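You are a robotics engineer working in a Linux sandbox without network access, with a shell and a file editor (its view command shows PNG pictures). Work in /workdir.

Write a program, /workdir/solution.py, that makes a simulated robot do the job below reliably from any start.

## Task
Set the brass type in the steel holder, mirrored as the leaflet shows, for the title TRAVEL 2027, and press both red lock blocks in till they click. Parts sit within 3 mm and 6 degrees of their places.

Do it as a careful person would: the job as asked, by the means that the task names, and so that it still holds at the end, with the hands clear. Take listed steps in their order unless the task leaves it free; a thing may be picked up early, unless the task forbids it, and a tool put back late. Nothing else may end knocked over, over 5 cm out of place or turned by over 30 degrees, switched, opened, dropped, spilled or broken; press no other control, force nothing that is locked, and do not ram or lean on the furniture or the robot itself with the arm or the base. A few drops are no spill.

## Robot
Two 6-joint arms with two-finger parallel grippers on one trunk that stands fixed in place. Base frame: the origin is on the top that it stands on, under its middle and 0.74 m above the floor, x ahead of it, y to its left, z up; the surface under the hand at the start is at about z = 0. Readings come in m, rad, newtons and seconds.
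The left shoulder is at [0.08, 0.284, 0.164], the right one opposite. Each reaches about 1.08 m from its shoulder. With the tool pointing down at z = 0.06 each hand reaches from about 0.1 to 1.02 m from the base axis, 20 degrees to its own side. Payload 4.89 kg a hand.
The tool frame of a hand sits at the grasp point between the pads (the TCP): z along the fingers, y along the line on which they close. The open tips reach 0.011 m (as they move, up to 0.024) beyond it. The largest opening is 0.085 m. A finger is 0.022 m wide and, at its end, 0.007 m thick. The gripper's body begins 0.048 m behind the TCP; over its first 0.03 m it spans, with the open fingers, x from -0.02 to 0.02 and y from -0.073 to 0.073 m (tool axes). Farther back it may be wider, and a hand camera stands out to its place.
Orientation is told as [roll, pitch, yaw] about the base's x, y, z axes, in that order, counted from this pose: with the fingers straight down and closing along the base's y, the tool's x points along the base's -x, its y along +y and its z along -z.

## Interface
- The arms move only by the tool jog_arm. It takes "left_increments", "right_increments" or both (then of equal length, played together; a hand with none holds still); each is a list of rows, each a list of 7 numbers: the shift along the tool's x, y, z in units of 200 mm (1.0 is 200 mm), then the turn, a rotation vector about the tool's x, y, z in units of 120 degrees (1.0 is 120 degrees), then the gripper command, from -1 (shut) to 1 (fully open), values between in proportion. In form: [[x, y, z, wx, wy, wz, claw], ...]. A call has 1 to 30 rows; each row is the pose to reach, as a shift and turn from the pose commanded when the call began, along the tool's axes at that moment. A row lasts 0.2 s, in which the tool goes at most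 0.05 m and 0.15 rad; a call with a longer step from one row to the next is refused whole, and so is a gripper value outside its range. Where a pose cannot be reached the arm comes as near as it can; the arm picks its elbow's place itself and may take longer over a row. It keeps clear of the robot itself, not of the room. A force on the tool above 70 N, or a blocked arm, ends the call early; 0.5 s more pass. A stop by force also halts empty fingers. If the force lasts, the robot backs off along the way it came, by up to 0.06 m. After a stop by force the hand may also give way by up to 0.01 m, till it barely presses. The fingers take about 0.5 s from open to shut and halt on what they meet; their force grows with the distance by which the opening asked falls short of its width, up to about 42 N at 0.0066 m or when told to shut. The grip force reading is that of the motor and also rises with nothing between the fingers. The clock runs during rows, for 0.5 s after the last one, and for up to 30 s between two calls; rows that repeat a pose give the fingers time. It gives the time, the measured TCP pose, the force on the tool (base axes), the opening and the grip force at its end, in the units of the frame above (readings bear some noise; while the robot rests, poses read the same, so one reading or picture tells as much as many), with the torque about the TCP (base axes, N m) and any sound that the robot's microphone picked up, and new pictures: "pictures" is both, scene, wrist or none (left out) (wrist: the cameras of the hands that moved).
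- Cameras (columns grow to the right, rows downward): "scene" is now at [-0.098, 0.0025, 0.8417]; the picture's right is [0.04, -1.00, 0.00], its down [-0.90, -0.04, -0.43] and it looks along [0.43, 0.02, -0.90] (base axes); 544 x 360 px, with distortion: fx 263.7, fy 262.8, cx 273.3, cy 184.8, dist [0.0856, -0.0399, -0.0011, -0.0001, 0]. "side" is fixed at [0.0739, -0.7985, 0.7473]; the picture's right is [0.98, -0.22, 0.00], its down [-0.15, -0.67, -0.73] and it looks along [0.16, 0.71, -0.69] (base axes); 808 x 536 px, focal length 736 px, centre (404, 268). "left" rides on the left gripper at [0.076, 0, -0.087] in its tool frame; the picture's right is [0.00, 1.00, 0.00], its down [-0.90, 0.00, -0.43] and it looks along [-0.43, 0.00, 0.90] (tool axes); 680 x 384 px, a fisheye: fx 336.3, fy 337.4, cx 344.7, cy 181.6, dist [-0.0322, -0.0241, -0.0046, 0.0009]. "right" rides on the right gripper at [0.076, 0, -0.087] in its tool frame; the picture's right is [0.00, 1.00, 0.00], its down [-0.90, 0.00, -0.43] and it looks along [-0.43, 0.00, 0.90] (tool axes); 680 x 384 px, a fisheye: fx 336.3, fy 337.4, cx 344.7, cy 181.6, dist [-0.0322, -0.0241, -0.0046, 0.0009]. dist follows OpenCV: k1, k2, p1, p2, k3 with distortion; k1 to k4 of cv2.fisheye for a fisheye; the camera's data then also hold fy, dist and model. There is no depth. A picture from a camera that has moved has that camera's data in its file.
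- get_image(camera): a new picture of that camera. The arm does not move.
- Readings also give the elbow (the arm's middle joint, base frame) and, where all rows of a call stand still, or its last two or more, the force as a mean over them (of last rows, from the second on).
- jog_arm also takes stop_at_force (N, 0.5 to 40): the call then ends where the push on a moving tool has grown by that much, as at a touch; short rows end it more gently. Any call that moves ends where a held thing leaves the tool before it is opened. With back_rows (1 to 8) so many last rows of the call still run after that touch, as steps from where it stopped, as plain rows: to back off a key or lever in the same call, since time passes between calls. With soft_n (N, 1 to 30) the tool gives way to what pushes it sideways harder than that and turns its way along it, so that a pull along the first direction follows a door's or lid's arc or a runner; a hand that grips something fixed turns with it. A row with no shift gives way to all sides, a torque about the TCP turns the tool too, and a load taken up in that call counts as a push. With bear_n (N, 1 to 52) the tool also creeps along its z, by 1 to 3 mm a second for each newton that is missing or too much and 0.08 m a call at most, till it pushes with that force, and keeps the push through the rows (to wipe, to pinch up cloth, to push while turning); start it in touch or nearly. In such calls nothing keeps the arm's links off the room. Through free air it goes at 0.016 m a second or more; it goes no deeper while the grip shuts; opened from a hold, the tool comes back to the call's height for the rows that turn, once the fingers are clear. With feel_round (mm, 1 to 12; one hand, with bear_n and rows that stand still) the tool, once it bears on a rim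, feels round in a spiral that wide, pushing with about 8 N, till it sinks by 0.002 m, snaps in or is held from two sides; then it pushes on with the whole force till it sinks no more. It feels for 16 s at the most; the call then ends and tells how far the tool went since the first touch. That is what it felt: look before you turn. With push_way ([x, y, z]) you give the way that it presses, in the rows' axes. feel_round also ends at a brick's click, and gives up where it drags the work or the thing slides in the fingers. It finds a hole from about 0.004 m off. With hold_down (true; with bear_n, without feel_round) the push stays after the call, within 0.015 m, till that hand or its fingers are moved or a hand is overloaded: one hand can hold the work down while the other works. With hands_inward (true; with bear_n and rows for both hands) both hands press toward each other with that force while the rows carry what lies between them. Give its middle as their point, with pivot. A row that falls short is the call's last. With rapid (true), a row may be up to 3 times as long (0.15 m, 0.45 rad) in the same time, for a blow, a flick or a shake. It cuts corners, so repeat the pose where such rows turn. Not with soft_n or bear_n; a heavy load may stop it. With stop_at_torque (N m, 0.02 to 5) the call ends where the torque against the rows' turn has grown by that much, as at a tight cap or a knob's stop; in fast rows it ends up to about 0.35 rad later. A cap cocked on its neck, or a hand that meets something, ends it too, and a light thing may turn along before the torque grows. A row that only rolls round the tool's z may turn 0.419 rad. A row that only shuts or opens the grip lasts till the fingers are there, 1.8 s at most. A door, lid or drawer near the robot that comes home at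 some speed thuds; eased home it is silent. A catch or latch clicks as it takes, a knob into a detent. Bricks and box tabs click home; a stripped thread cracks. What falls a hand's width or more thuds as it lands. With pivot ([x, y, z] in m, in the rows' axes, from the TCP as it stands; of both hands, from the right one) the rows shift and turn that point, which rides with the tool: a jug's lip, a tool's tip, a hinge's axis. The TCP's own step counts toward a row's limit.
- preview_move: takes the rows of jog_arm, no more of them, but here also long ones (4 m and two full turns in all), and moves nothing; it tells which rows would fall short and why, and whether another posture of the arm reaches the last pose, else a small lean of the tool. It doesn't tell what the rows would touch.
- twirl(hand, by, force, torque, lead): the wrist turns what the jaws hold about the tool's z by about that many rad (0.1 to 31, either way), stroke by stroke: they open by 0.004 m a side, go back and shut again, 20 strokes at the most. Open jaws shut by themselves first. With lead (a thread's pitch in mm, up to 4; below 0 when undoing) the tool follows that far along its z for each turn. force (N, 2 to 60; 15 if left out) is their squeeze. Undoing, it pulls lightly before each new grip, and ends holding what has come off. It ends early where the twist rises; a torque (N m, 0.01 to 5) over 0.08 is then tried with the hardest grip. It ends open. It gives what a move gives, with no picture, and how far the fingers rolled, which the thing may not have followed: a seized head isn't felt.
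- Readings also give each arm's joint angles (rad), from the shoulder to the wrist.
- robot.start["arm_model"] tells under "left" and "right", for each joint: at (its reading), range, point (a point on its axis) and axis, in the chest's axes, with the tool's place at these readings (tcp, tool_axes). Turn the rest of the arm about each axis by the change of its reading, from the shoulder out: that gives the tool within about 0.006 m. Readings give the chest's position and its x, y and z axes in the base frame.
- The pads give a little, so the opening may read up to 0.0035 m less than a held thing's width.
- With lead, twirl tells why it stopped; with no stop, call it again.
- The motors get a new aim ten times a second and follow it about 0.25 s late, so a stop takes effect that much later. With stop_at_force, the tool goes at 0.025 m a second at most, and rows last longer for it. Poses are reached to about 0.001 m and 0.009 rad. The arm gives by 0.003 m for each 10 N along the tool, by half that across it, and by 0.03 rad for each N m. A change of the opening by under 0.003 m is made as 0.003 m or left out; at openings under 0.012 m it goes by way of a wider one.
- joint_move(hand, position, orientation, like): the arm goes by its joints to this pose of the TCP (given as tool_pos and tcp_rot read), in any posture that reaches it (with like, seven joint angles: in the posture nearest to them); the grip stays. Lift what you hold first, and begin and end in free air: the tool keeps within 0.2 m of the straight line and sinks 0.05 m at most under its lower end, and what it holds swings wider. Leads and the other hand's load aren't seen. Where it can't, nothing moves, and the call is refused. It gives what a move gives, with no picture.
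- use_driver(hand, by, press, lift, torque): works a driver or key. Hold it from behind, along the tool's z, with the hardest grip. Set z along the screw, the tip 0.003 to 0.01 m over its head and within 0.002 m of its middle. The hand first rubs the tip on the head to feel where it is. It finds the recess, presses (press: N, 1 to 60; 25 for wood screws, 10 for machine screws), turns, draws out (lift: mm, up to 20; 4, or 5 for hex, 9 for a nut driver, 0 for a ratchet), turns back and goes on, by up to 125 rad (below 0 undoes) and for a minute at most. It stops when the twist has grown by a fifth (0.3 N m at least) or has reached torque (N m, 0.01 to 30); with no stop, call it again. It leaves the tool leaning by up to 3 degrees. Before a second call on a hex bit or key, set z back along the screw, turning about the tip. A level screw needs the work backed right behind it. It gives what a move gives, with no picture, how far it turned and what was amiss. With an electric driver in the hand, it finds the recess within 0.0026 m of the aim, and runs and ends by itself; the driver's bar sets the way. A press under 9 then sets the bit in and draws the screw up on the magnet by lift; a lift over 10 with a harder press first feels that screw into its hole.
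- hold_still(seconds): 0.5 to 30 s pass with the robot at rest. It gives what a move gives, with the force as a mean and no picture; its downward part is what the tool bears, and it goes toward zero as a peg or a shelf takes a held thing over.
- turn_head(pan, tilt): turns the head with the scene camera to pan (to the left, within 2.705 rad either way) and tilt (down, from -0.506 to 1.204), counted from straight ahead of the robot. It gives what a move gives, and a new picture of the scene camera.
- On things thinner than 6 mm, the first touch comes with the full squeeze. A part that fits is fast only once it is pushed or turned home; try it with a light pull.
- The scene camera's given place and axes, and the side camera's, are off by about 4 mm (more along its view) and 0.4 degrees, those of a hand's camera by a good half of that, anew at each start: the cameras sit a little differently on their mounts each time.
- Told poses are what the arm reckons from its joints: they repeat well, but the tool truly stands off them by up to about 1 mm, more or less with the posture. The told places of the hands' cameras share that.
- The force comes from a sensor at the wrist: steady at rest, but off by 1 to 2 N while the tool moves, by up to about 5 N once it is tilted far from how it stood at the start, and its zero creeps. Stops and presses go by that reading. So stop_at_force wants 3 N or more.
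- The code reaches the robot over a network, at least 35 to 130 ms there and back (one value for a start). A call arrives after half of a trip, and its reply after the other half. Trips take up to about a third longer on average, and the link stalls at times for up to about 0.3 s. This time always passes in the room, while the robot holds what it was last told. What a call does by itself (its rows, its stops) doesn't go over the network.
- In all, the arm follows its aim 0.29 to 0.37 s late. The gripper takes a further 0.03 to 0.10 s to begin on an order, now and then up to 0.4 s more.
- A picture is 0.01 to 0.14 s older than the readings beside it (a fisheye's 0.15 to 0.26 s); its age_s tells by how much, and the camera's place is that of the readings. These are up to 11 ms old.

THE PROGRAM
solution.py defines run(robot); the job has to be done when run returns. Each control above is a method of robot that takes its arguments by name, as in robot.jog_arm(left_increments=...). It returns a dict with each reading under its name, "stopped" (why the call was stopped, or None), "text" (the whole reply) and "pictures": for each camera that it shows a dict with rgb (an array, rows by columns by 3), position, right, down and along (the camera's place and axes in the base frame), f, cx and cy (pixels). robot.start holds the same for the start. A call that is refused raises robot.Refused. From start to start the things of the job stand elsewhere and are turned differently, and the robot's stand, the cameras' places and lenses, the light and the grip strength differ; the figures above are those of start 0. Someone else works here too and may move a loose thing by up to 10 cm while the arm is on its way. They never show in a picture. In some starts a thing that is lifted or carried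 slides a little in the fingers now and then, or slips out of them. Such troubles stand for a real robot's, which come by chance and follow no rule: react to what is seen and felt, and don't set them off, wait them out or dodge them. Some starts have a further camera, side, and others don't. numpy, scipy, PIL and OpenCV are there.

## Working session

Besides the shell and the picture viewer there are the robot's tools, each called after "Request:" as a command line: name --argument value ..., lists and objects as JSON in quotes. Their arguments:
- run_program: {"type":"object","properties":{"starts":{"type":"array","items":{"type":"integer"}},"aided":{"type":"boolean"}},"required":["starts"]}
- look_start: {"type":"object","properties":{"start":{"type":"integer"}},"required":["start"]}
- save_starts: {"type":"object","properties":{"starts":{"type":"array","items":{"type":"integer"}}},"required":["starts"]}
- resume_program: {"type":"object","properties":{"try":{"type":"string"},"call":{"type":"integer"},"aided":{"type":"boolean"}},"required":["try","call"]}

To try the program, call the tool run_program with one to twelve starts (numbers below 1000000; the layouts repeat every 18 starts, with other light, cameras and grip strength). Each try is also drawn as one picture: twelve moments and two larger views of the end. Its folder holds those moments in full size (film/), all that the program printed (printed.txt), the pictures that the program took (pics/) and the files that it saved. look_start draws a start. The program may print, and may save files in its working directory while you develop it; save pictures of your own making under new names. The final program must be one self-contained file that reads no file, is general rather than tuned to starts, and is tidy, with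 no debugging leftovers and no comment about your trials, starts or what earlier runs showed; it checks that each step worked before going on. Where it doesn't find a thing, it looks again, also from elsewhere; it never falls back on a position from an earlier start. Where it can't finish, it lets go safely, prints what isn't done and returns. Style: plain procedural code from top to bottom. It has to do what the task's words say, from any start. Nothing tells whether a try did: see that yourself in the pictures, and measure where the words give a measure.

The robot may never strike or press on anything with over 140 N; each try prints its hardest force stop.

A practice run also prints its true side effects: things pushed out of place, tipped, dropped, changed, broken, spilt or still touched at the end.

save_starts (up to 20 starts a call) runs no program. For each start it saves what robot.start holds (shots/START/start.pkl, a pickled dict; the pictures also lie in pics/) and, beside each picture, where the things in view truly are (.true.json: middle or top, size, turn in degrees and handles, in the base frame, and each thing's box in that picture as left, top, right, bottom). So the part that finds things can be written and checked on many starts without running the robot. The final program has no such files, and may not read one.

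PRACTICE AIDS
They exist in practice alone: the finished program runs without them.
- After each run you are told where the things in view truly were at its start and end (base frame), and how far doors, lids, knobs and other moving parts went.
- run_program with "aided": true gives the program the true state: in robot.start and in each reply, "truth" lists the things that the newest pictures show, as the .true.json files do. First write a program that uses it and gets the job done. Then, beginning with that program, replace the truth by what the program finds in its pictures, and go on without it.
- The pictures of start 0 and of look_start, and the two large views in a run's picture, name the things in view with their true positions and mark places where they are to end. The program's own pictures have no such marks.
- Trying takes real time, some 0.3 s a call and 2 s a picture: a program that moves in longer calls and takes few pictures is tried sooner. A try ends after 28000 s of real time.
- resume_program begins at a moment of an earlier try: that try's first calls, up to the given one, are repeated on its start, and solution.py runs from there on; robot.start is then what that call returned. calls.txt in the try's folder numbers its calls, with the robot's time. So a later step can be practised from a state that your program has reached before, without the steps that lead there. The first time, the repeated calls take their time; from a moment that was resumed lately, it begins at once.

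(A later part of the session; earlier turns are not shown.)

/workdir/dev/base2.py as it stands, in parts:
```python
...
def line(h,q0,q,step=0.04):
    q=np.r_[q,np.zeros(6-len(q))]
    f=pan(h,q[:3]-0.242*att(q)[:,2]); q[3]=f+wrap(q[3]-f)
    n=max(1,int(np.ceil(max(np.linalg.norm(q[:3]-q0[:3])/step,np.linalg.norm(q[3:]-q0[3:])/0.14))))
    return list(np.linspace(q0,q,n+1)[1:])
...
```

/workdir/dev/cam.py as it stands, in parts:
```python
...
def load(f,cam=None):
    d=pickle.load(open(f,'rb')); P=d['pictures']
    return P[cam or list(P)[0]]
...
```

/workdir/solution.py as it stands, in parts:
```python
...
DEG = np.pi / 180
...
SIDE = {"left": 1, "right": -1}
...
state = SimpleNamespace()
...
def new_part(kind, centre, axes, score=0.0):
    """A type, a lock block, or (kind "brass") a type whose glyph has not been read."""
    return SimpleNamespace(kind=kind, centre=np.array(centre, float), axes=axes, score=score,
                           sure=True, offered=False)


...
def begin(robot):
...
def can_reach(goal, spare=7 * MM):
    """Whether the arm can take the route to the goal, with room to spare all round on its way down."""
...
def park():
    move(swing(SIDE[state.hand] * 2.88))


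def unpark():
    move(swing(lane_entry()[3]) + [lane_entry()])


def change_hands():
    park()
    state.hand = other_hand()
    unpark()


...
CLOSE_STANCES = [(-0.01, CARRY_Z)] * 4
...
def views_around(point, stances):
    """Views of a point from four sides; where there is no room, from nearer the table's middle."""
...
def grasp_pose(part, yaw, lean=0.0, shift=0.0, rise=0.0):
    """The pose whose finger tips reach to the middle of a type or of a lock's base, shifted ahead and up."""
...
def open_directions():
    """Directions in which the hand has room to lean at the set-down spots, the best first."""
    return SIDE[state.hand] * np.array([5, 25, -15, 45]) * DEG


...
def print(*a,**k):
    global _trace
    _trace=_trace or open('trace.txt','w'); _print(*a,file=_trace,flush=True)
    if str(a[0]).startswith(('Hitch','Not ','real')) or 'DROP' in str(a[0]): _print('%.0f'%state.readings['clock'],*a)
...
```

Request:
run_program --starts '[71,73,74,75,76,77,78,79,81,82,83,85]' --aided true

```text
start 71: the program ran to its end; ended at 855 s after 463 calls; force stops 0; side effects: none; picture: runs/035_start71/film.png
truly, at the start (base frame, m): steel type holder middle [0.218, -0.041, 0.015], turned -86.0 degrees; letter t type middle [0.221, 0.164, 0.02], turned -90.0 degrees; letter r type middle [0.159, -0.38, 0.012], turned -123.0 degrees; letter a type middle [0.159, 0.216, 0.02], turned -90.0 degrees; letter v type middle [0.112, -0.186, 0.012], turned -77.0 degrees; letter e type middle [0.221, 0.268, 0.02], turned -90.0 degrees; letter l type middle [0.159, -0.276, 0.02], turned -90.0 degrees; diamond type middle [0.221, -0.276, 0.02], turned -90.0 degrees; figure two type middle [0.159, 0.164, 0.02], turned -90.0 degrees; figure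 nought type middle [0.221, 0.216, 0.02], turned -90.0 degrees; figure two type middle [0.221, -0.172, 0.02], turned -90.0 degrees; figure seven type middle [0.159, -0.224, 0.02], turned -90.0 degrees; diamond type middle [0.15, 0.318, 0.012], turned -159.0 degrees; red lock block middle [0.239, 0.309, 0.013], turned 170.0 degrees; red lock block middle [0.238, -0.377, 0.013], turned 28.0 degrees; type leaflet middle [0.431, -0.009, 0.133], turned -89.0 degrees
truly, at the end (base frame, m): steel type holder middle [0.218, -0.041, 0.015], turned -86.0 degrees; letter t type middle [0.218, -0.098, 0.03], turned -86.0 degrees; letter r type middle [0.218, -0.08, 0.03], turned -86.0 degrees; letter a type middle [0.216, -0.062, 0.03], turned -86.0 degrees; letter v type middle [0.215, -0.044, 0.03], turned -86.0 degrees; letter e type middle [0.214, -0.026, 0.03], turned -86.0 degrees; letter l type middle [0.213, -0.008, 0.03], turned -86.0 degrees; diamond type middle [0.175, -0.1, 0.03], turned -86.0 degrees; figure two type middle [0.172, -0.047, 0.03], turned -86.0 degrees; figure nought type middle [0.172, -0.065, 0.03], turned -86.0 degrees; figure two type middle [0.173, -0.083, 0.03], turned -86.0 degrees; figure seven type middle [0.17, -0.029, 0.03], turned -86.0 degrees; diamond type middle [0.169, -0.011, 0.03], turned -86.0 degrees; red lock block middle [0.168, 0.011, 0.031], turned -85.0 degrees; red lock block middle [0.212, 0.014, 0.031], turned 93.0 degrees
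855 real 1104.0697846412659

start 73: the program ran to its end; ended at 1165 s after 558 calls; force stops 0; side effects: none; picture: runs/035_start73/film.png
truly, at the start (base frame, m): steel type holder middle [0.2, -0.09, 0.015], turned -79.0 degrees; letter t type middle [0.115, 0.131, 0.009], turned -179.0 degrees; letter r type middle [0.222, -0.378, 0.02], turned -90.0 degrees; letter a type middle [0.172, 0.165, 0.02], turned -91.0 degrees; letter v type middle [0.259, -0.322, 0.012], turned 169.0 degrees; letter e type middle [0.235, 0.216, 0.02], turned -91.0 degrees; letter l type middle [0.159, -0.326, 0.02], turned -90.0 degrees; diamond type middle [0.221, -0.326, 0.02], turned -90.0 degrees; figure two type middle [0.171, 0.113, 0.02], turned -91.0 degrees; figure nought type middle [0.162, 0.269, 0.012], turned -82.0 degrees; figure two type middle [0.221, -0.222, 0.02], turned -90.0 degrees; figure seven type middle [0.159, -0.274, 0.02], turned -90.0 degrees; diamond type middle [0.232, 0.06, 0.02], turned -91.0 degrees; red lock block middle [0.173, 0.217, 0.021], turned -91.0 degrees; red lock block middle [0.228, -0.43, 0.013], turned -17.0 degrees; type leaflet middle [0.439, -0.068, 0.133], turned -89.0 degrees
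truly, at the end (base frame, m): steel type holder middle [0.2, -0.09, 0.015], turned -79.0 degrees; letter t type middle [0.208, -0.146, 0.03], turned -79.0 degrees; letter r type middle [0.204, -0.128, 0.03], turned -79.0 degrees; letter a type middle [0.2, -0.111, 0.03], turned -79.0 degrees; letter v type middle [0.197, -0.093, 0.03], turned -79.0 degrees; letter e type middle [0.194, -0.075, 0.03], turned -79.0 degrees; letter l type middle [0.19, -0.058, 0.03], turned -79.0 degrees; diamond type middle [0.164, -0.154, 0.03], turned -79.0 degrees; figure two type middle [0.154, -0.101, 0.03], turned -79.0 degrees; figure nought type middle [0.158, -0.119, 0.03], turned -79.0 degrees; figure two type middle [0.161, -0.137, 0.03], turned -79.0 degrees; figure seven type middle [0.151, -0.084, 0.03], turned -79.0 degrees; diamond type middle [0.147, -0.066, 0.03], turned -79.0 degrees; red lock block middle [0.143, -0.045, 0.031], turned -79.0 degrees; red lock block middle [0.186, -0.036, 0.031], turned 101.0 degrees
250 Hitch with the T: a part slipped out of the fingers.
664 Hitch with the lock: it did not go into the channel.
885 Hitch with the 2: a part slipped out of the fingers.
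973 Hitch with the 7: a part slipped out of the fingers.
1165 real 1448.9415628910065

start 74: the program ran to its end; ended at 840 s after 432 calls; force stops 0; side effects: none; picture: runs/035_start74/film.png
truly, at the start (base frame, m): steel type holder middle [0.216, 0.028, 0.015], turned -80.0 degrees; letter t type middle [0.221, 0.214, 0.02], turned -90.0 degrees; letter r type middle [0.195, -0.329, 0.012], turned -161.0 degrees; letter a type middle [0.159, 0.266, 0.02], turned -90.0 degrees; letter v type middle [0.221, -0.165, 0.02], turned -84.0 degrees; letter e type middle [0.232, 0.367, 0.012], turned 118.0 degrees; letter l type middle [0.166, -0.224, 0.02], turned -84.0 degrees; diamond type middle [0.135, -0.33, 0.012], turned -139.0 degrees; figure two type middle [0.189, 0.362, 0.012], turned -46.0 degrees; figure nought type middle [0.259, 0.214, 0.012], turned 20.0 degrees; figure two type middle [0.216, -0.113, 0.02], turned -84.0 degrees; figure seven type middle [0.16, -0.172, 0.02], turned -84.0 degrees; diamond type middle [0.221, 0.162, 0.02], turned -90.0 degrees; red lock block middle [0.121, 0.26, 0.013], turned 177.0 degrees; red lock block middle [0.171, -0.275, 0.021], turned -84.0 degrees; type leaflet middle [0.436, 0.004, 0.133], turned -89.0 degrees
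truly, at the end (base frame, m): steel type holder middle [0.216, 0.028, 0.015], turned -80.0 degrees; letter t type middle [0.223, -0.029, 0.03], turned -80.0 degrees; letter r type middle [0.22, -0.011, 0.03], turned -80.0 degrees; letter a type middle [0.217, 0.007, 0.03], turned -80.0 degrees; letter v type middle [0.213, 0.025, 0.03], turned -80.0 degrees; letter e type middle [0.21, 0.042, 0.03], turned -80.0 degrees; letter l type middle [0.207, 0.06, 0.03], turned -80.0 degrees; diamond type middle [0.164, 0.052, 0.03], turned -80.0 degrees; figure two type middle [0.17, 0.017, 0.03], turned -80.0 degrees; figure nought type middle [0.174, -0.001, 0.03], turned -80.0 degrees; figure two type middle [0.176, -0.019, 0.03], turned -80.0 degrees; figure seven type middle [0.167, 0.034, 0.03], turned -80.0 degrees; diamond type middle [0.18, -0.036, 0.03], turned -80.0 degrees; red lock block middle [0.16, 0.073, 0.031], turned -79.0 degrees; red lock block middle [0.203, 0.081, 0.031], turned -80.0 degrees
840 real 1060.894653558731

start 75: the program ran to its end; ended at 794 s after 402 calls; force stops 0; side effects: none; picture: runs/035_start75/film.png
truly, at the start (base frame, m): steel type holder middle [0.184, 0.005, 0.015], turned -5.0 degrees; letter t type middle [0.148, 0.363, 0.012], turned 64.0 degrees; letter r type middle [0.221, -0.278, 0.02], turned -90.0 degrees; letter a type middle [0.154, 0.259, 0.02], turned -78.0 degrees; letter v type middle [0.221, -0.174, 0.02], turned -90.0 degrees; letter e type middle [0.21, 0.368, 0.012], turned -116.0 degrees; letter l type middle [0.159, -0.226, 0.02], turned -90.0 degrees; diamond type middle [0.221, -0.226, 0.02], turned -90.0 degrees; figure two type middle [0.127, 0.149, 0.012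], turned 96.0 degrees; figure nought type middle [0.215, 0.272, 0.02], turned -78.0 degrees; figure two type middle [0.221, -0.122, 0.02], turned -90.0 degrees; figure seven type middle [0.159, -0.174, 0.02], turned -90.0 degrees; diamond type middle [0.236, 0.17, 0.02], turned -78.0 degrees; red lock block middle [0.143, 0.31, 0.021], turned -78.0 degrees; red lock block middle [0.218, -0.324, 0.013], turned -16.0 degrees; type leaflet middle [0.429, 0.053, 0.133], turned -92.0 degrees
truly, at the end (base frame, m): steel type holder middle [0.184, 0.005, 0.015], turned -5.0 degrees; letter t type middle [0.24, -0.002, 0.03], turned -5.0 degrees; letter r type middle [0.222, -0.001, 0.03], turned -5.0 degrees; letter a type middle [0.205, 0.001, 0.03], turned -5.0 degrees; letter v type middle [0.187, 0.002, 0.03], turned -5.0 degrees; letter e type middle [0.169, 0.003, 0.03], turned -5.0 degrees; letter l type middle [0.151, 0.005, 0.03], turned -5.0 degrees; diamond type middle [0.147, -0.039, 0.03], turned 175.0 degrees; figure two type middle [0.219, -0.044, 0.03], turned -5.0 degrees; figure nought type middle [0.201, -0.043, 0.03], turned -5.0 degrees; figure two type middle [0.183, -0.041, 0.03], turned -5.0 degrees; figure seven type middle [0.165, -0.04, 0.03], turned -5.0 degrees; diamond type middle [0.237, -0.046, 0.03], turned -5.0 degrees; red lock block middle [0.126, -0.037, 0.031], turned 176.0 degrees; red lock block middle [0.129, 0.007, 0.031], turned 174.0 degrees
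794 real 993.0272498130798

start 76: the program ran to its end; ended at 795 s after 430 calls; force stops 0; side effects: none; picture: runs/035_start76/film.png
truly, at the start (base frame, m): steel type holder middle [0.182, 0.022, 0.015], turned -83.0 degrees; letter t type middle [0.221, 0.214, 0.02], turned -90.0 degrees; letter r type middle [0.159, -0.279, 0.02], turned -91.0 degrees; letter a type middle [0.159, 0.266, 0.02], turned -90.0 degrees; letter v type middle [0.221, -0.174, 0.02], turned -90.0 degrees; letter e type middle [0.157, 0.36, 0.012], turned 18.0 degrees; letter l type middle [0.159, -0.226, 0.02], turned -90.0 degrees; diamond type middle [0.221, -0.226, 0.02], turned -90.0 degrees; figure two type middle [0.121, 0.268, 0.012], turned -164.0 degrees; figure nought type middle [0.221, 0.266, 0.02], turned -90.0 degrees; figure two type middle [0.221, -0.122, 0.02], turned -90.0 degrees; figure seven type middle [0.258, -0.242, 0.012], turned -179.0 degrees; diamond type middle [0.221, 0.162, 0.02], turned -90.0 degrees; red lock block middle [0.259, 0.363, 0.013], turned -166.0 degrees; red lock block middle [0.193, -0.318, 0.013], turned -177.0 degrees; type leaflet middle [0.426, 0.01, 0.133], turned -100.0 degrees
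truly, at the end (base frame, m): steel type holder middle [0.182, 0.022, 0.015], turned -83.0 degrees; letter t type middle [0.186, -0.035, 0.03], turned -83.0 degrees; letter r type middle [0.184, -0.017, 0.03], turned -83.0 degrees; letter a type middle [0.182, 0.001, 0.03], turned -83.0 degrees; letter v type middle [0.18, 0.019, 0.03], turned -83.0 degrees; letter e type middle [0.177, 0.037, 0.03], turned -83.0 degrees; letter l type middle [0.175, 0.055, 0.03], turned -82.0 degrees; diamond type middle [0.132, 0.049, 0.03], turned -83.0 degrees; figure two type middle [0.136, 0.014, 0.03], turned -83.0 degrees; figure nought type middle [0.138, -0.004, 0.03], turned -83.0 degrees; figure two type middle [0.14, -0.022, 0.03], turned -83.0 degrees; figure seven type middle [0.134, 0.031, 0.03], turned -83.0 degrees; diamond type middle [0.142, -0.04, 0.03], turned -83.0 degrees; red lock block middle [0.129, 0.071, 0.031], turned -83.0 degrees; red lock block middle [0.173, 0.076, 0.031], turned -83.0 degrees
795 real 1071.2714595794678

start 77: the program ran to its end; ended at 894 s after 456 calls; force stops 0; side effects: none; picture: runs/035_start77/film.png
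truly, at the start (base frame, m): steel type holder middle [0.156, 0.034, 0.015], turned 95.0 degrees; letter t type middle [0.232, 0.36, 0.012], turned -145.0 degrees; letter r type middle [0.221, -0.278, 0.02], turned -90.0 degrees; letter a type middle [0.159, 0.266, 0.02], turned -90.0 degrees; letter v type middle [0.221, -0.174, 0.02], turned -90.0 degrees; letter e type middle [0.165, 0.36, 0.012], turned 57.0 degrees; letter l type middle [0.121, -0.299, 0.012], turned 7.0 degrees; diamond type middle [0.221, -0.226, 0.02], turned -90.0 degrees; figure two type middle [0.258, 0.276, 0.012], turned 173.0 degrees; figure nought type middle [0.257, 0.213, 0.012], turned -2.0 degrees; figure two type middle [0.166, -0.329, 0.012], turned -105.0 degrees; figure seven type middle [0.159, -0.174, 0.02], turned -90.0 degrees; diamond type middle [0.221, 0.162, 0.02], turned -90.0 degrees; red lock block middle [0.159, 0.318, 0.021], turned -90.0 degrees; red lock block middle [0.159, -0.278, 0.021], turned -90.0 degrees; type leaflet middle [0.433, 0.095, 0.133], turned -95.0 degrees
truly, at the end (base frame, m): steel type holder middle [0.156, 0.034, 0.015], turned 95.0 degrees; letter t type middle [0.154, 0.091, 0.03], turned 95.0 degrees; letter r type middle [0.156, 0.073, 0.03], turned 95.0 degrees; letter a type middle [0.157, 0.055, 0.03], turned 95.0 degrees; letter v type middle [0.159, 0.037, 0.03], turned 95.0 degrees; letter e type middle [0.16, 0.019, 0.03], turned 95.0 degrees; letter l type middle [0.162, 0.001, 0.03], turned 95.0 degrees; diamond type middle [0.198, 0.095, 0.03], turned -85.0 degrees; figure two type middle [0.203, 0.041, 0.03], turned 95.0 degrees; figure nought type middle [0.201, 0.059, 0.03], turned -85.0 degrees; figure two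 type middle [0.2, 0.077, 0.03], turned 95.0 degrees; figure seven type middle [0.204, 0.023, 0.03], turned 95.0 degrees; diamond type middle [0.206, 0.005, 0.03], turned -85.0 degrees; red lock block middle [0.208, -0.016, 0.031], turned 95.0 degrees; red lock block middle [0.164, -0.02, 0.031], turned -85.0 degrees
894 real 1145.408959388733

start 78: the program ran to its end; ended at 859 s after 525 calls; force stops 0; side effects: none; picture: runs/035_start78/film.png
truly, at the start (base frame, m): steel type holder middle [0.192, 0.066, 0.015], turned -90.0 degrees; letter t type middle [0.221, 0.264, 0.02], turned -90.0 degrees; letter r type middle [0.229, -0.225, 0.02], turned -88.0 degrees; letter a type middle [0.159, 0.316, 0.02], turned -90.0 degrees; letter v type middle [0.225, -0.121, 0.02], turned -88.0 degrees; letter e type middle [0.221, 0.368, 0.02], turned -90.0 degrees; letter l type middle [0.131, -0.271, 0.012], turned -44.0 degrees; diamond type middle [0.227, -0.173, 0.02], turned -88.0 degrees; figure two type middle [0.171, 0.409, 0.012], turned -109.0 degrees; figure nought type middle [0.221, 0.316, 0.02], turned -90.0 degrees; figure two type middle [0.224, -0.069, 0.02], turned -88.0 degrees; figure seven type middle [0.214, -0.28, 0.009], turned 145.0 degrees; diamond type middle [0.102, 0.192, 0.009], turned -176.0 degrees; red lock block middle [0.236, 0.412, 0.013], turned 62.0 degrees; red lock block middle [0.167, -0.227, 0.021], turned -88.0 degrees; type leaflet middle [0.434, 0.087, 0.133], turned -73.0 degrees
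truly, at the end (base frame, m): steel type holder middle [0.192, 0.066, 0.015], turned -90.0 degrees; letter t type middle [0.188, 0.009, 0.03], turned -90.0 degrees; letter r type middle [0.189, 0.027, 0.03], turned -90.0 degrees; letter a type middle [0.189, 0.045, 0.03], turned -90.0 degrees; letter v type middle [0.189, 0.063, 0.03], turned -90.0 degrees; letter e type middle [0.189, 0.081, 0.03], turned -90.0 degrees; letter l type middle [0.217, -0.205, 0.025], turned 35.0 degrees; diamond type middle [0.226, -0.173, 0.02], turned -88.0 degrees; figure two type middle [0.171, 0.409, 0.012], turned -109.0 degrees; figure nought type middle [0.22, 0.315, 0.02], turned -90.0 degrees; figure two type middle [0.224, -0.069, 0.02], turned -88.0 degrees; figure seven type middle [0.07, -0.144, 0.012], turned -175.0 degrees; diamond type middle [0.074, 0.145, 0.012], turned -5.0 degrees; red lock block middle [0.236, 0.412, 0.013], turned 62.0 degrees; red lock block middle [0.167, -0.227, 0.021], turned -88.0 degrees
207 Hitch with the A: a part slipped out of the fingers.
645 Hitch with the L: a part slipped out of the fingers.
812 Hitch with the L: no free spot to put a part down is in reach.
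812 Hitch with the L: no free spot to put a part down is in reach.
812 Hitch with the L: no free spot to put a part down is in reach.
812 Hitch with the L: no free spot to put a part down is in reach.
812 Hitch with the L: no free spot to put a part down is in reach.
812 Hitch with the L: no free spot to put a part down is in reach.
812 Hitch with the L: no free spot to put a part down is in reach.
812 Hitch with the L: no free spot to put a part down is in reach.
812 Hitch with the L: no free spot to put a part down is in reach.
812 Hitch with the L: no free spot to put a part down is in reach.
812 Hitch with the L: no free spot to put a part down is in reach.
812 Hitch with the L: no free spot to put a part down is in reach.
859 Not done: the L is not set.
859 Not done: the lock is not set.
859 Not done: the diamond is not set.
859 Not done: the 2 is not set.
859 Not done: the 0 is not set.
859 Not done: the 2 is not set.
859 Not done: the 7 is not set.
859 Not done: the diamond is not set.
859 Not done: the lock is not set.
859 real 1062.3209283351898

start 79: the program ran to its end; ended at 829 s after 431 calls; force stops 0; side effects: none; picture: runs/035_start79/film.png
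truly, at the start (base frame, m): steel type holder middle [0.197, 0.015, 0.015], turned -102.0 degrees; letter t type middle [0.221, 0.214, 0.02], turned -90.0 degrees; letter r type middle [0.174, -0.324, 0.012], turned 15.0 degrees; letter a type middle [0.121, 0.248, 0.012], turned -19.0 degrees; letter v type middle [0.221, -0.174, 0.02], turned -90.0 degrees; letter e type middle [0.256, 0.369, 0.012], turned 17.0 degrees; letter l type middle [0.159, -0.226, 0.02], turned -90.0 degrees; diamond type middle [0.221, -0.226, 0.02], turned -90.0 degrees; figure two type middle [0.159, 0.214, 0.02], turned -90.0 degrees; figure nought type middle [0.216, 0.36, 0.012], turned 132.0 degrees; figure two type middle [0.221, -0.122, 0.02], turned -90.0 degrees; figure seven type middle [0.241, -0.325, 0.012], turned 12.0 degrees; diamond type middle [0.257, 0.242, 0.012], turned 177.0 degrees; red lock block middle [0.148, 0.365, 0.013], turned 126.0 degrees; red lock block middle [0.159, -0.278, 0.021], turned -90.0 degrees; type leaflet middle [0.432, 0.02, 0.133], turned -100.0 degrees
truly, at the end (base frame, m): steel type holder middle [0.197, 0.015, 0.015], turned -102.0 degrees; letter t type middle [0.183, -0.04, 0.03], turned -102.0 degrees; letter r type middle [0.187, -0.022, 0.03], turned -102.0 degrees; letter a type middle [0.19, -0.004, 0.03], turned -102.0 degrees; letter v type middle [0.194, 0.013, 0.03], turned -102.0 degrees; letter e type middle [0.198, 0.031, 0.03], turned -102.0 degrees; letter l type middle [0.201, 0.048, 0.03], turned -102.0 degrees; diamond type middle [0.139, -0.031, 0.03], turned -102.0 degrees; figure two type middle [0.151, 0.022, 0.03], turned -102.0 degrees; figure nought type middle [0.147, 0.005, 0.03], turned 78.0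 degrees; figure two type middle [0.144, -0.013, 0.03], turned -102.0 degrees; figure seven type middle [0.154, 0.04, 0.03], turned -102.0 degrees; diamond type middle [0.158, 0.057, 0.03], turned 78.0 degrees; red lock block middle [0.163, 0.078, 0.031], turned -102.0 degrees; red lock block middle [0.206, 0.069, 0.031], turned -102.0 degrees
322 Hitch with the E: the fingers did not close on the E as they should.
829 real 1068.0825078487396

start 81: the program ran to its end; ended at 983 s after 521 calls; force stops 0; side effects: none; picture: runs/035_start81/film.png
truly, at the start (base frame, m): steel type holder middle [0.229, 0.012, 0.015], turned -88.0 degrees; letter t type middle [0.221, 0.214, 0.02], turned -90.0 degrees; letter r type middle [0.13, -0.33, 0.012], turned -49.0 degrees; letter a type middle [0.159, 0.266, 0.02], turned -90.0 degrees; letter v type middle [0.221, -0.174, 0.02], turned -90.0 degrees; letter e type middle [0.151, 0.368, 0.012], turned -6.0 degrees; letter l type middle [0.159, -0.226, 0.02], turned -90.0 degrees; diamond type middle [0.221, -0.226, 0.02], turned -90.0 degrees; figure two type middle [0.159, 0.214, 0.02], turned -90.0 degrees; figure nought type middle [0.224, 0.36, 0.012], turned 49.0 degrees; figure two type middle [0.1, -0.138, 0.009], turned 2.0 degrees; figure seven type middle [0.159, -0.174, 0.02], turned -90.0 degrees; diamond type middle [0.221, 0.162, 0.02], turned -90.0 degrees; red lock block middle [0.159, 0.318, 0.021], turned -90.0 degrees; red lock block middle [0.159, -0.278, 0.021], turned -90.0 degrees; type leaflet middle [0.438, -0.011, 0.133], turned -93.0 degrees
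truly, at the end (base frame, m): steel type holder middle [0.175, 0.042, 0.015], turned -88.0 degrees; letter t type middle [0.174, -0.015, 0.03], turned -88.0 degrees; letter r type middle [0.174, 0.003, 0.03], turned -88.0 degrees; letter a type middle [0.173, 0.021, 0.03], turned -88.0 degrees; letter v type middle [0.172, 0.039, 0.03], turned -88.0 degrees; letter e type middle [0.172, 0.057, 0.03], turned -88.0 degrees; letter l type middle [0.171, 0.075, 0.03], turned -88.0 degrees; diamond type middle [0.131, -0.017, 0.03], turned -88.0 degrees; figure two type middle [0.128, 0.037, 0.03], turned -87.0 degrees; figure nought type middle [0.129, 0.019, 0.03], turned 93.0 degrees; figure two type middle [0.13, 0.001, 0.03], turned -87.0 degrees; figure seven type middle [0.128, 0.055, 0.03], turned -87.0 degrees; diamond type middle [0.127, 0.073, 0.03], turned -87.0 degrees; red lock block middle [0.126, 0.095, 0.031], turned -87.0 degrees; red lock block middle [0.17, 0.097, 0.031], turned -88.0 degrees
982 real 1258.9889333248138

start 82: the program ran to its end; ended at 939 s after 462 calls; force stops 0; side effects: none; picture: runs/035_start82/film.png
truly, at the start (base frame, m): steel type holder middle [0.202, -0.068, 0.015], turned 82.0 degrees; letter t type middle [0.221, 0.114, 0.02], turned -90.0 degrees; letter r type middle [0.169, -0.426, 0.012], turned -64.0 degrees; letter a type middle [0.159, 0.166, 0.02], turned -90.0 degrees; letter v type middle [0.121, -0.292, 0.012], turned 13.0 degrees; letter e type middle [0.221, 0.218, 0.02], turned -90.0 degrees; letter l type middle [0.159, -0.326, 0.02], turned -90.0 degrees; diamond type middle [0.263, -0.305, 0.012], turned 23.0 degrees; figure two type middle [0.221, 0.264,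 0.012], turned 2.0 degrees; figure nought type middle [0.221, 0.166, 0.02], turned -90.0 degrees; figure two type middle [0.221, -0.222, 0.02], turned -90.0 degrees; figure seven type middle [0.259, -0.225, 0.012], turned 166.0 degrees; diamond type middle [0.156, 0.268, 0.012], turned -118.0 degrees; red lock block middle [0.159, 0.218, 0.021], turned -90.0 degrees; red lock block middle [0.256, -0.415, 0.013], turned -34.0 degrees; type leaflet middle [0.422, -0.126, 0.133], turned -97.0 degrees
truly, at the end (base frame, m): steel type holder middle [0.202, -0.068, 0.015], turned 81.0 degrees; letter t type middle [0.214, -0.012, 0.03], turned 81.0 degrees; letter r type middle [0.211, -0.03, 0.03], turned 81.0 degrees; letter a type middle [0.208, -0.048, 0.03], turned 81.0 degrees; letter v type middle [0.206, -0.066, 0.03], turned 81.0 degrees; letter e type middle [0.203, -0.084, 0.03], turned 81.0 degrees; letter l type middle [0.2, -0.101, 0.03], turned 81.0 degrees; diamond type middle [0.257, -0.019, 0.03], turned -99.0 degrees; figure two type middle [0.249, -0.072, 0.03], turned 81.0 degrees; figure nought type middle [0.252, -0.055, 0.03], turned -99.0 degrees; figure two type middle [0.254, -0.037, 0.03], turned 81.0 degrees; figure seven type middle [0.246, -0.09, 0.03], turned 81.0 degrees; diamond type middle [0.243, -0.108, 0.03], turned -99.0 degrees; red lock block middle [0.24, -0.129, 0.031], turned -99.0 degrees; red lock block middle [0.197, -0.123, 0.031], turned -98.0 degrees
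939 real 1216.51842045784

start 83: the program ran to its end; ended at 999 s after 487 calls; force stops 0; side effects: none; picture: runs/035_start83/film.png
truly, at the start (base frame, m): steel type holder middle [0.192, 0.024, 0.015], turned -90.0 degrees; letter t type middle [0.221, 0.214, 0.02], turned -90.0 degrees; letter r type middle [0.221, -0.278, 0.02], turned -90.0 degrees; letter a type middle [0.159, 0.266, 0.02], turned -90.0 degrees; letter v type middle [0.221, -0.174, 0.02], turned -90.0 degrees; letter e type middle [0.158, 0.375, 0.009], turned -91.0 degrees; letter l type middle [0.143, -0.322, 0.012], turned 30.0 degrees; diamond type middle [0.221, -0.226, 0.02], turned -90.0 degrees; figure two type middle [0.159, 0.214, 0.02], turned -90.0 degrees; figure nought type middle [0.221, 0.266, 0.02], turned -90.0 degrees; figure two type middle [0.256, -0.138, 0.012], turned 4.0 degrees; figure seven type middle [0.159, -0.174, 0.02], turned -90.0 degrees; diamond type middle [0.221, 0.162, 0.02], turned -90.0 degrees; red lock block middle [0.205, 0.366, 0.013], turned 131.0 degrees; red lock block middle [0.241, -0.328, 0.013], turned -82.0 degrees; type leaflet middle [0.441, 0.009, 0.133], turned -72.0 degrees
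truly, at the end (base frame, m): steel type holder middle [0.192, 0.024, 0.015], turned -90.0 degrees; letter t type middle [0.189, -0.033, 0.03], turned -90.0 degrees; letter r type middle [0.189, -0.015, 0.03], turned -90.0 degrees; letter a type middle [0.189, 0.003, 0.03], turned -90.0 degrees; letter v type middle [0.189, 0.021, 0.03], turned -90.0 degrees; letter e type middle [0.189, 0.039, 0.03], turned -90.0 degrees; letter l type middle [0.189, 0.057, 0.03], turned -90.0 degrees; diamond type middle [0.145, -0.033, 0.03], turned -90.0 degrees; figure two type middle [0.146, 0.021, 0.03], turned -90.0 degrees; figure nought type middle [0.145, 0.003, 0.03], turned -90.0 degrees; figure two type middle [0.145, -0.015, 0.03], turned -90.0 degrees; figure seven type middle [0.145, 0.039, 0.03], turned -90.0 degrees; diamond type middle [0.145, 0.058, 0.03], turned -89.0 degrees; red lock block middle [0.189, 0.079, 0.031], turned 90.0 degrees; red lock block middle [0.145, 0.079, 0.031], turned -90.0 degrees
89 Hitch with the T: a part slipped out of the fingers.
999 real 1264.1867682933807

start 85: the program ran to its end; ended at 1117 s after 576 calls; force stops 0; side effects: none; picture: runs/035_start85/film.png
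truly, at the start (base frame, m): steel type holder middle [0.185, -0.081, 0.015], turned -20.0 degrees; letter t type middle [0.276, 0.137, 0.009], turned -175.0 degrees; letter r type middle [0.174, -0.417, 0.012], turned 77.0 degrees; letter a type middle [0.159, 0.166, 0.02], turned -90.0 degrees; letter v type middle [0.221, -0.274, 0.02], turned -90.0 degrees; letter e type middle [0.221, 0.218, 0.02], turned -90.0 degrees; letter l type middle [0.241, -0.429, 0.012], turned -60.0 degrees; diamond type middle [0.221, -0.326, 0.02], turned -90.0 degrees; figure two type middle [0.159, 0.114, 0.02], turned -90.0 degrees; figure nought type middle [0.185, 0.256, 0.012], turned 73.0 degrees; figure two type middle [0.221, -0.222, 0.02], turned -90.0 degrees; figure seven type middle [0.159, -0.274, 0.02], turned -90.0 degrees; diamond type middle [0.221, 0.062, 0.02], turned -90.0 degrees; red lock block middle [0.25, 0.26, 0.013], turned -69.0 degrees; red lock block middle [0.159, -0.378, 0.021], turned -90.0 degrees; type leaflet middle [0.41, -0.174, 0.133], turned -86.0 degrees
truly, at the end (base frame, m): steel type holder middle [0.185, -0.081, 0.015], turned -20.0 degrees; letter t type middle [0.238, -0.104, 0.03], turned -20.0 degrees; letter r type middle [0.221, -0.098, 0.03], turned -20.0 degrees; letter a type middle [0.204, -0.091, 0.03], turned -20.0 degrees; letter v type middle [0.187, -0.085, 0.03], turned -20.0 degrees; letter e type middle [0.17, -0.079, 0.03], turned -20.0 degrees; letter l type middle [0.153, -0.073, 0.03], turned -20.0 degrees; diamond type middle [0.138, -0.114, 0.03], turned -20.0 degrees; figure two type middle [0.172, -0.126, 0.03], turned -20.0 degrees; figure nought type middle [0.189, -0.133, 0.03], turned -20.0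 degrees; figure two type middle [0.206, -0.138, 0.03], turned -20.0 degrees; figure seven type middle [0.155, -0.12, 0.03], turned -20.0 degrees; diamond type middle [0.222, -0.145, 0.03], turned 160.0 degrees; red lock block middle [0.133, -0.065, 0.031], turned -20.0 degrees; red lock block middle [0.118, -0.106, 0.031], turned 160.0 degrees
360 Hitch with the R: the fingers met something beside the R.
388 Hitch with the R: the fingers met something beside the R.
1117 real 1345.1860747337341
```

```bash
cd /workdir && awk '$1>330 && $1<815 || /^Hitch/' runs/035_start78/trace.txt | grep -v "fit_holder\|^Not\|touch(\|refit(" | cut -c1-330 | awk '!s[$0]++' | head -60
```

```text
Hitch with the A: a part slipped out of the fingers.
 338.4 r examine(brass[ 69.6 145.4  11.5] y-5.1 up[-0.  0.  1.] s0.00?)
 360.0   stock 4 views [diamond[ 74.1 145.   11.5] y-4.9 up[0. 0. 1.] s0.98] gone []
 360.0 r examine(brass[201.2 171.1  11.6] y137.1 up[ 1. -0. -0.] s0.49?)
 374.7   stock 4 views [brass[200.7 171.9   9. ] y138.2 up[ 1.  0. -0.] s0.51?] gone []
 374.7 r turn_up(brass[200.7 171.9   9. ] y138.2 up[ 1.  0. -0.] s0.51)
 374.7 r move_aside(brass[200.7 171.9   9. ] y138.2 up[ 1.  0. -0.] s0.51)
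 374.7 r pick(brass[200.7 171.9   9. ] y138.2 up[ 1.  0. -0.] s0.51, 2.4115, 0.0000, 0.0000, 0.0000)
 386.9 r set_down([-0.0873, -0.4363, 0.2618, -0.7854, 3.0543, 2.7053, 3.4034, 2.3562, -0.0873, -0.4363, 0.2618, -0.7854, 3.0543, 2.7053, 3.4034, 2.3562], 0.0000)
 399.5 r examine(brass[ 40.4 190.    9. ] y-4.9 up[ 1.  0. -0.] s0.00?)
 422.8   stock 4 views [brass[ 39.9 189.9   9. ] y-5.2 up[ 1.  0. -0.] s0.50?] gone []
 422.8 r turn_up(brass[ 39.9 189.9   9. ] y-5.2 up[ 1.  0. -0.] s0.50)
 422.8 r pick(brass[ 39.9 189.9   9. ] y-5.2 up[ 1.  0. -0.] s0.50, -0.0905, 0.8727)
 441.5 r set_down([3054.3 2705.3 3403.4], -0.5236)
 456.7 r examine(brass[ 39.7 190.7  11.5] y-5.1 up[ 0. -0.  1.] s0.00?)
 479.3   stock 4 views [A[ 41.  190.3  11.5] y174.7 up[0. 0. 1.] s0.98] gone []
 479.3 r pick(A[ 41.  190.3  11.5] y174.7 up[0. 0. 1.] s0.98, 6.1899, 0, 0.0030)
 490.4 r insert(slot:A)
 506.3 r pick(V[ 225.2 -120.8   19.5] y-88.4 up[0. 0. 1.] s0.97, 1.5980, 0, 0.0030)
 514.9 r insert(slot:V)
 527.3 r pick(E[221.  368.3  19.5] y-89.8 up[0. 0. 1.] s0.97, 1.5749, 0, 0.0030)
 536.5 r insert(slot:E)
 548.7 r change_hands()
 573.4 l survey()
 586.1 l locate_holder(7 views)
 603.3   stock 7 views [L[ 130.3 -271.2   11.5] y-44.1 up[0. 0. 1.] s0.98] gone []
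 603.3 l move_aside(L[ 130.3 -271.2   11.5] y-44.1 up[0. 0. 1.] s0.98)
 603.3 l pick(L[ 130.3 -271.2   11.5] y-44.1 up[0. 0. 1.] s0.98, 3.9432, 0.0000, 0.0000, 0.0000)
 642.3 l set_down([4.7997, 5.1487, 4.4506, 5.4978, 7.9412, 8.2903, 7.5922, 8.6394, 0.0873, 0.4363, -0.2618, 0.7854, 3.2289, 3.5779, 2.8798, 3.9270], 0.0000)
 644.9     jog {} [ 219.3 -154.8   97.1] w 0.0 stopped in row 10 (left hand): the held thing left the tool; the commanded pose is now the measured one []
Hitch with the L: a part slipped out of the fingers.
 661.8   stock 4 views [brass[ 216.3 -205.6   24.5] y-57.1 up[-0.  1.  0.] s0.57?] gone []
 661.8 l examine(brass[ 213.8 -280.9    9. ] y-86.2 up[ 1.  0. -0.] s0.64?)
 683.4   stock 4 views [brass[ 213.9 -281.2    9. ] y-85.4 up[ 1. -0. -0.] s0.48?] gone []
 683.4 l turn_up(brass[ 213.9 -281.2    9. ] y-85.4 up[ 1. -0. -0.] s0.48)
 683.4 l move_aside(brass[ 213.9 -281.2    9. ] y-85.4 up[ 1. -0. -0.] s0.48)
 683.4 l pick(brass[ 213.9 -281.2    9. ] y-85.4 up[ 1. -0. -0.] s0.48, -1.4910, 0.0000, 0.0000, 0.0000)
 696.5 l set_down([0.0873, 0.4363, -0.2618, 0.7854, 3.2289, 3.5779, 2.8798, 3.9270, 0.0873, 0.4363, -0.2618, 0.7854, 3.2289, 3.5779, 2.8798, 3.9270], 0.0000)
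 707.5 l examine(brass[  69.8 -145.6    9. ] y5.3 up[ 1.  0. -0.] s0.00?)
 728.9   stock 4 views [brass[  69.8 -145.5    9. ] y5.6 up[ 1. -0.  0.] s0.52?] gone []
 728.9 l turn_up(brass[  69.8 -145.5    9. ] y5.6 up[ 1. -0.  0.] s0.52)
 728.9 l pick(brass[  69.8 -145.5    9. ] y5.6 up[ 1. -0.  0.] s0.52, 0.0982, 0.8727)
 747.3 l set_down([3228.9 3577.9 2879.8], -0.5236)
 762.6 l examine(brass[  69.6 -144.7   11.5] y4.7 up[-0.  0.  1.] s0.00?)
 783.5   stock 4 views [7[  69.2 -144.5   11.5] y-175.2 up[0. 0. 1.] s0.98] gone []
 783.5 l examine(brass[ 216.3 -205.6   24.5] y-57.1 up[-0.  1.  0.] s0.57?)
 798.0   stock 4 views [brass[ 216.3 -205.4   24.5] y-57.0 up[-0.  1.  0.] s0.52?] gone []
 798.0 l turn_up(brass[ 216.3 -205.4   24.5] y-57.0 up[-0.  1.  0.] s0.52)
 798.0 l move_aside(brass[ 216.3 -205.4   24.5] y-57.0 up[-0.  1.  0.] s0.52)
 798.0 l pick(brass[ 216.3 -205.4   24.5] y-57.0 up[-0.  1.  0.] s0.52, -0.9956, 0.0000, 0.0000, 0.0000)
 812.2 l set_down([0.0873, 0.4363, -0.2618, 0.7854, 3.2289, 3.5779, 2.8798, 3.9270, 0.0873, 0.4363, -0.2618, 0.7854, 3.2289, 3.5779, 2.8798, 3.9270], 0.0000)
Hitch with the L: no free spot to put a part down is in reach.
 812.2 l set_down([0.0873, 0.4363, -0.2618, 0.7854, 3.2289, 3.5779, 2.8798, 3.9270], -0.0000)
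```

```bash
cd /workdir && grep -B9 -A9 "^Hitch with the lock" runs/035_start73/trace.txt | grep -v fit_holder | cut -c1-220; echo; awk '$1>340 && $1<420 || /^Hitch/' runs/035_start85/trace.txt | cut -c1-200
```

```text
 616.6 l   touch([ 230.5 -431.2   30.5]) -> 0.0000
 623.6 l insert(slot:lock)
 629.7 l   refit(view, lock[185.9 -33.9  66.8] y-79.0 up[ 0. -0.  1.] s0.00) -> lock[185.5 -33.4  66.7] y-72.8 up[ 0. -0.  1.] s0.41
 632.5 l   touch([185.4 -31.6  72. ]) -> 0.0000
 634.1 l   touch([186.7 -38.5  72. ], 4, 0.0015) -> 0.0039
 636.0 l   touch([185.8 -33.8  57.5]) -> 0.0129
 653.4     jog {'bear_n': 8, 'feel_round': 3} [185.9 -32.8  69.2] w 0.0163 None []
 663.5     jog {'bear_n': 8, 'feel_round': 3} [186.  -35.   67.5] w 0.0163 stopped in row 1 (left hand): it sank and bears again, or is held from two sides; the commanded pose is now the measured one []
Hitch with the lock: it did not go into the channel.
 665.1 l set_down([0.0873, 0.4363, -0.2618, 0.7854, 3.2289, 3.5779, 2.8798, 3.9270], -0.0280)
 673.5 l   touch([  66.5 -145.3   33.2]) -> 0.0105
 692.6   stock 4 views [lock[175.2 231.2  10.7] y91.6 up[-0.  0.  1.] s0.86?] gone []
 692.6 l examine(lock[  70.3 -145.4   13. ] y5.1 up[-0.  0.  1.] s0.00?)
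 734.2   stock 4 views [lock[  66.2 -146.1   13. ] y11.1 up[-0.  0.  1.] s0.68?] gone []
 734.2 l pick(lock[  66.2 -146.1   13. ] y11.1 up[-0.  0.  1.] s0.68, 0.1932, 0, -0.0030)
 742.5 l   refit(view, lock[  66.2 -146.1   13. ] y11.1 up[-0.  0.  1.] s0.68) -> lock[  66.8 -146.    12.9] y11.4 up[-0.  0.  1.] s0.82
 746.5 l   touch([  63.9 -146.6   30.4]) -> 0.0000
 753.0 l insert(slot:lock)

 347.5   stock 4 views [R[ 174.5 -416.6   11.5] y76.9 up[0. 0. 1.] s0.97] gone []
 347.5 r move_aside(R[ 174.5 -416.6   11.5] y76.9 up[0. 0. 1.] s0.97)
 347.5 r pick(R[ 174.5 -416.6   11.5] y76.9 up[0. 0. 1.] s0.97, 6.0540, 0.6283, 0.0000, 0.0000)
 354.3 r   refit(view, R[ 174.5 -416.6   11.5] y76.9 up[0. 0. 1.] s0.97) -> R[ 174.6 -416.8   11.5] y76.8 up[0. 0. 1.] s0.97
 357.7 r   touch([ 201.  -423.    32.4]) -> 0.0000
 359.2 r   touch([ 185.4 -419.3   32.4]) -> 0.0092
 360.1 r   touch([ 194.3 -421.4   32.4]) -> 0.0000
Hitch with the R: the fingers met something beside the R.
 368.3   stock 4 views [R[ 174.4 -416.7   11.5] y76.8 up[0. 0. 1.] s0.97] gone ['L']
 368.3 r move_aside(R[ 174.4 -416.7   11.5] y76.8 up[0. 0. 1.] s0.97)
 368.3 r pick(R[ 174.4 -416.7   11.5] y76.8 up[0. 0. 1.] s0.97, 6.0525, 0.9076, 0.0080, 0.0000)
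 382.9 r   refit(view, R[ 174.4 -416.7   11.5] y76.8 up[0. 0. 1.] s0.97) -> R[ 174.  -416.4   11.5] y76.9 up[0. 0. 1.] s0.98
 386.3 r   touch([ 212.8 -425.4   27.8]) -> 0.0000
 387.4 r   touch([ 189.4 -420.    27.8]) -> 0.0233
 388.3 r   touch([ 212.1 -425.3   27.8]) -> 0.0000
Hitch with the R: the fingers met something beside the R.
 399.5   stock 4 views [R[ 174.3 -416.7   11.5] y76.9 up[0. 0. 1.] s0.97] gone []
 399.5 r move_aside(R[ 174.3 -416.7   11.5] y76.9 up[0. 0. 1.] s0.97)
 399.5 r pick(R[ 174.3 -416.7   11.5] y76.9 up[0. 0. 1.] s0.97, 6.4036, 0.6283, 0.0000, 0.0000)
 412.3 r   refit(view, R[ 174.3 -416.7   11.5] y76.9 up[0. 0. 1.] s0.97) -> R[ 174.3 -416.5   11.5] y77.0 up[0. 0. 1.] s0.98
 415.8 r   touch([ 201.2 -413.2   32.4]) -> 0.0048
 418.6 r   touch([ 185.3 -415.1   37.9]) -> 0.0000
 419.6 r   touch([ 185.3 -415.1   32.4]) -> 0.0048
```

```bash
cd /workdir && python3 - <<'E'
import pickle,numpy as np,cv2
ims=[]
for s in (0,3,6,9,13,16):
    d=pickle.load(open(f'shots/{s}/start.pkl','rb')); p=d['pictures']['scene']
    x,y=np.meshgrid(np.arange(.42,-.16,-.002),np.arange(.6,-.6,-.002),indexing='ij')
    P=np.stack([x,y,0*x],-1).reshape(-1,3); A=np.array([p['right'],p['down'],p['along']])
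    q=(P-p['position'])@A.T
    uv,_=cv2.projectPoints(q,np.zeros(3),np.zeros(3),np.array([[p['f'],0,p['cx']],[0,p['fy'],p['cy']],[0,0,1]]),np.array(p['dist']))
    im=cv2.remap(p['rgb'][...,::-1].copy(),uv.reshape(x.shape+(2,)).astype('f4'),None,1)
    px=lambda x,y:(int((.6-y)/.002),int((.42-x)/.002))
    cv2.line(im,px(0,.6),px(0,-.6),(0,0,255),1)
    for X in (.07,.02):
        for Y in (.1,.145,.2,.25):
            for sg in (1,-1): cv2.circle(im,px(X,sg*Y),4,(0,255,0),1)
    ims.append(im)
cv2.imwrite('/tmp/a.png',np.vstack([np.hstack(ims[i:i+2]) for i in (0,2,4)]))
E
```

```text
(no output)
```

View /tmp/a.png

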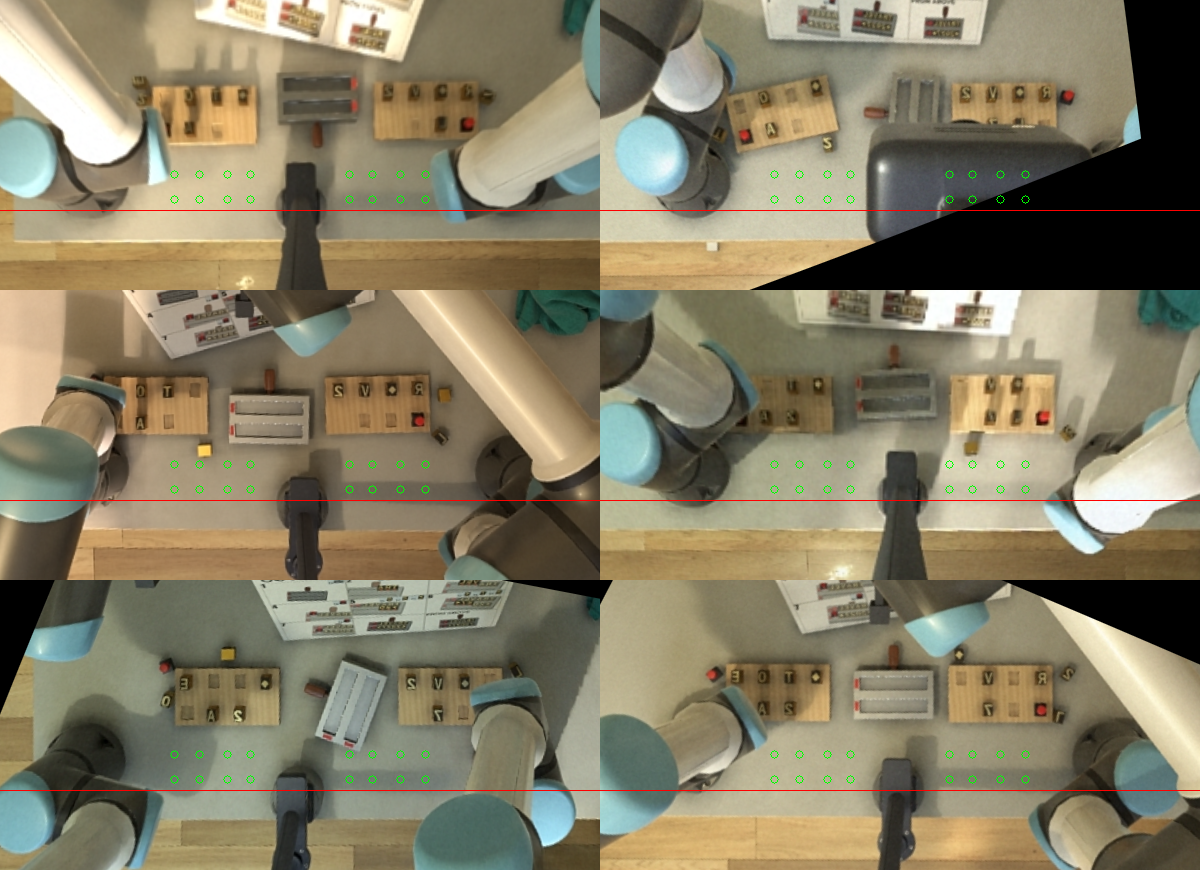

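```bash
cd /workdir && cat > dev/probe3.py <<'E'


def run(robot):
    global look_from
    np.set_printoptions(suppress=True)
    begin(robot)
    state.hand='left'; park(); state.hand='right'; unpark()
    real_look=look_from
    for hand in ('right','left'):
        if hand!=state.hand: change_hands()
        look_from=lambda pose: pose
        state.opening[hand]=.032
        print(hand)
        for x in (.07,.04,.015):
            row=''
            for y in (.1,.12,.145,.175,.205,.235,.26):
                p=new_part('R',[x,-SIDE[hand]*y,.0115],np.eye(3)); d=open_directions()[0]
                a=sum(can_reach(grasp_pose(p,d+k*np.pi/2)) for k in range(4))
                b=int(can_reach(grasp_pose(p,d,50*DEG))); c=int(can_reach(grasp_pose(p,d+np.pi,-30*DEG)))
                row+='  %.3f:%d%d%d v%d'%(y,a,b,c,len(views_around(p.centre,CLOSE_STANCES)))
            print('%5.3f'%x+row)
        look_from=real_look
E
cat src/[a-z]_*.py dev/probe3.py > solution.py; python3 -c "import solution"
```

```text
(no output)
```

Request:
run_program --starts '[0]' --aided true

```text
start 0: the program ran to its end; ended at 99 s after 446 calls; force stops 0; side effects: none; picture: runs/036_start0/film.png
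truly, at the start (base frame, m): steel type holder middle [0.195, -0.033, 0.015], turned 91.0 degrees; letter t type middle [0.221, 0.164, 0.02], turned -90.0 degrees; letter r type middle [0.228, -0.327, 0.02], turned -90.0 degrees; letter a type middle [0.159, 0.216, 0.02], turned -90.0 degrees; letter v type middle [0.228, -0.223, 0.02], turned -90.0 degrees; letter e type middle [0.254, 0.317, 0.012], turned -179.0 degrees; letter l type middle [0.166, -0.275, 0.02], turned -90.0 degrees; diamond type middle [0.228, -0.275, 0.02], turned -90.0 degrees; figure two type middle [0.217, 0.31, 0.012], turned 75.0 degrees; figure nought type middle [0.221, 0.216, 0.02], turned -90.0 degrees; figure two type middle [0.228, -0.171, 0.02], turned -90.0 degrees; figure seven type middle [0.222, -0.368, 0.012], turned 160.0 degrees; diamond type middle [0.221, 0.112, 0.02], turned -90.0 degrees; red lock block middle [0.159, 0.268, 0.021], turned -90.0 degrees; red lock block middle [0.166, -0.327, 0.021], turned -90.0 degrees; type leaflet middle [0.435, -0.018, 0.133], turned -102.0 degrees
truly, at the end (base frame, m): steel type holder middle [0.195, -0.033, 0.015], turned 91.0 degrees; letter t type middle [0.221, 0.164, 0.02], turned -90.0 degrees; letter r type middle [0.228, -0.327, 0.02], turned -90.0 degrees; letter a type middle [0.159, 0.216, 0.02], turned -90.0 degrees; letter v type middle [0.228, -0.223, 0.02], turned -90.0 degrees; letter e type middle [0.254, 0.317, 0.012], turned -179.0 degrees; letter l type middle [0.166, -0.275, 0.02], turned -90.0 degrees; diamond type middle [0.228, -0.275, 0.02], turned -90.0 degrees; figure two type middle [0.217, 0.31, 0.012], turned 75.0 degrees; figure nought type middle [0.221, 0.216, 0.02], turned -90.0 degrees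; figure two type middle [0.228, -0.171, 0.02], turned -90.0 degrees; figure seven type middle [0.222, -0.368, 0.012], turned 160.0 degrees; diamond type middle [0.221, 0.112, 0.02], turned -90.0 degrees; red lock block middle [0.159, 0.268, 0.021], turned -90.0 degrees; red lock block middle [0.166, -0.327, 0.021], turned -90.0 degrees; left type case middle [0.19, 0.19, 0.006], turned -90.0 degrees
right
0.070  0.100:411 v4  0.120:411 v4  0.145:411 v4  0.175:411 v4  0.205:411 v4  0.235:411 v4  0.260:100 v4
0.040  0.100:010 v4  0.120:011 v4  0.145:011 v4  0.175:411 v4  0.205:411 v4  0.235:411 v4  0.260:100 v4
0.015  0.100:000 v4  0.120:011 v4  0.145:011 v4  0.175:311 v4  0.205:311 v4  0.235:311 v4  0.260:100 v4
left
0.070  0.100:411 v4  0.120:411 v4  0.145:411 v4  0.175:411 v4  0.205:411 v4  0.235:411 v4  0.260:100 v4
0.040  0.100:011 v4  0.120:011 v4  0.145:011 v4  0.175:411 v4  0.205:411 v4  0.235:411 v4  0.260:100 v4
0.015  0.100:000 v4  0.120:011 v4  0.145:011 v4  0.175:311 v4  0.205:311 v4  0.235:311 v4  0.260:100 v4
```

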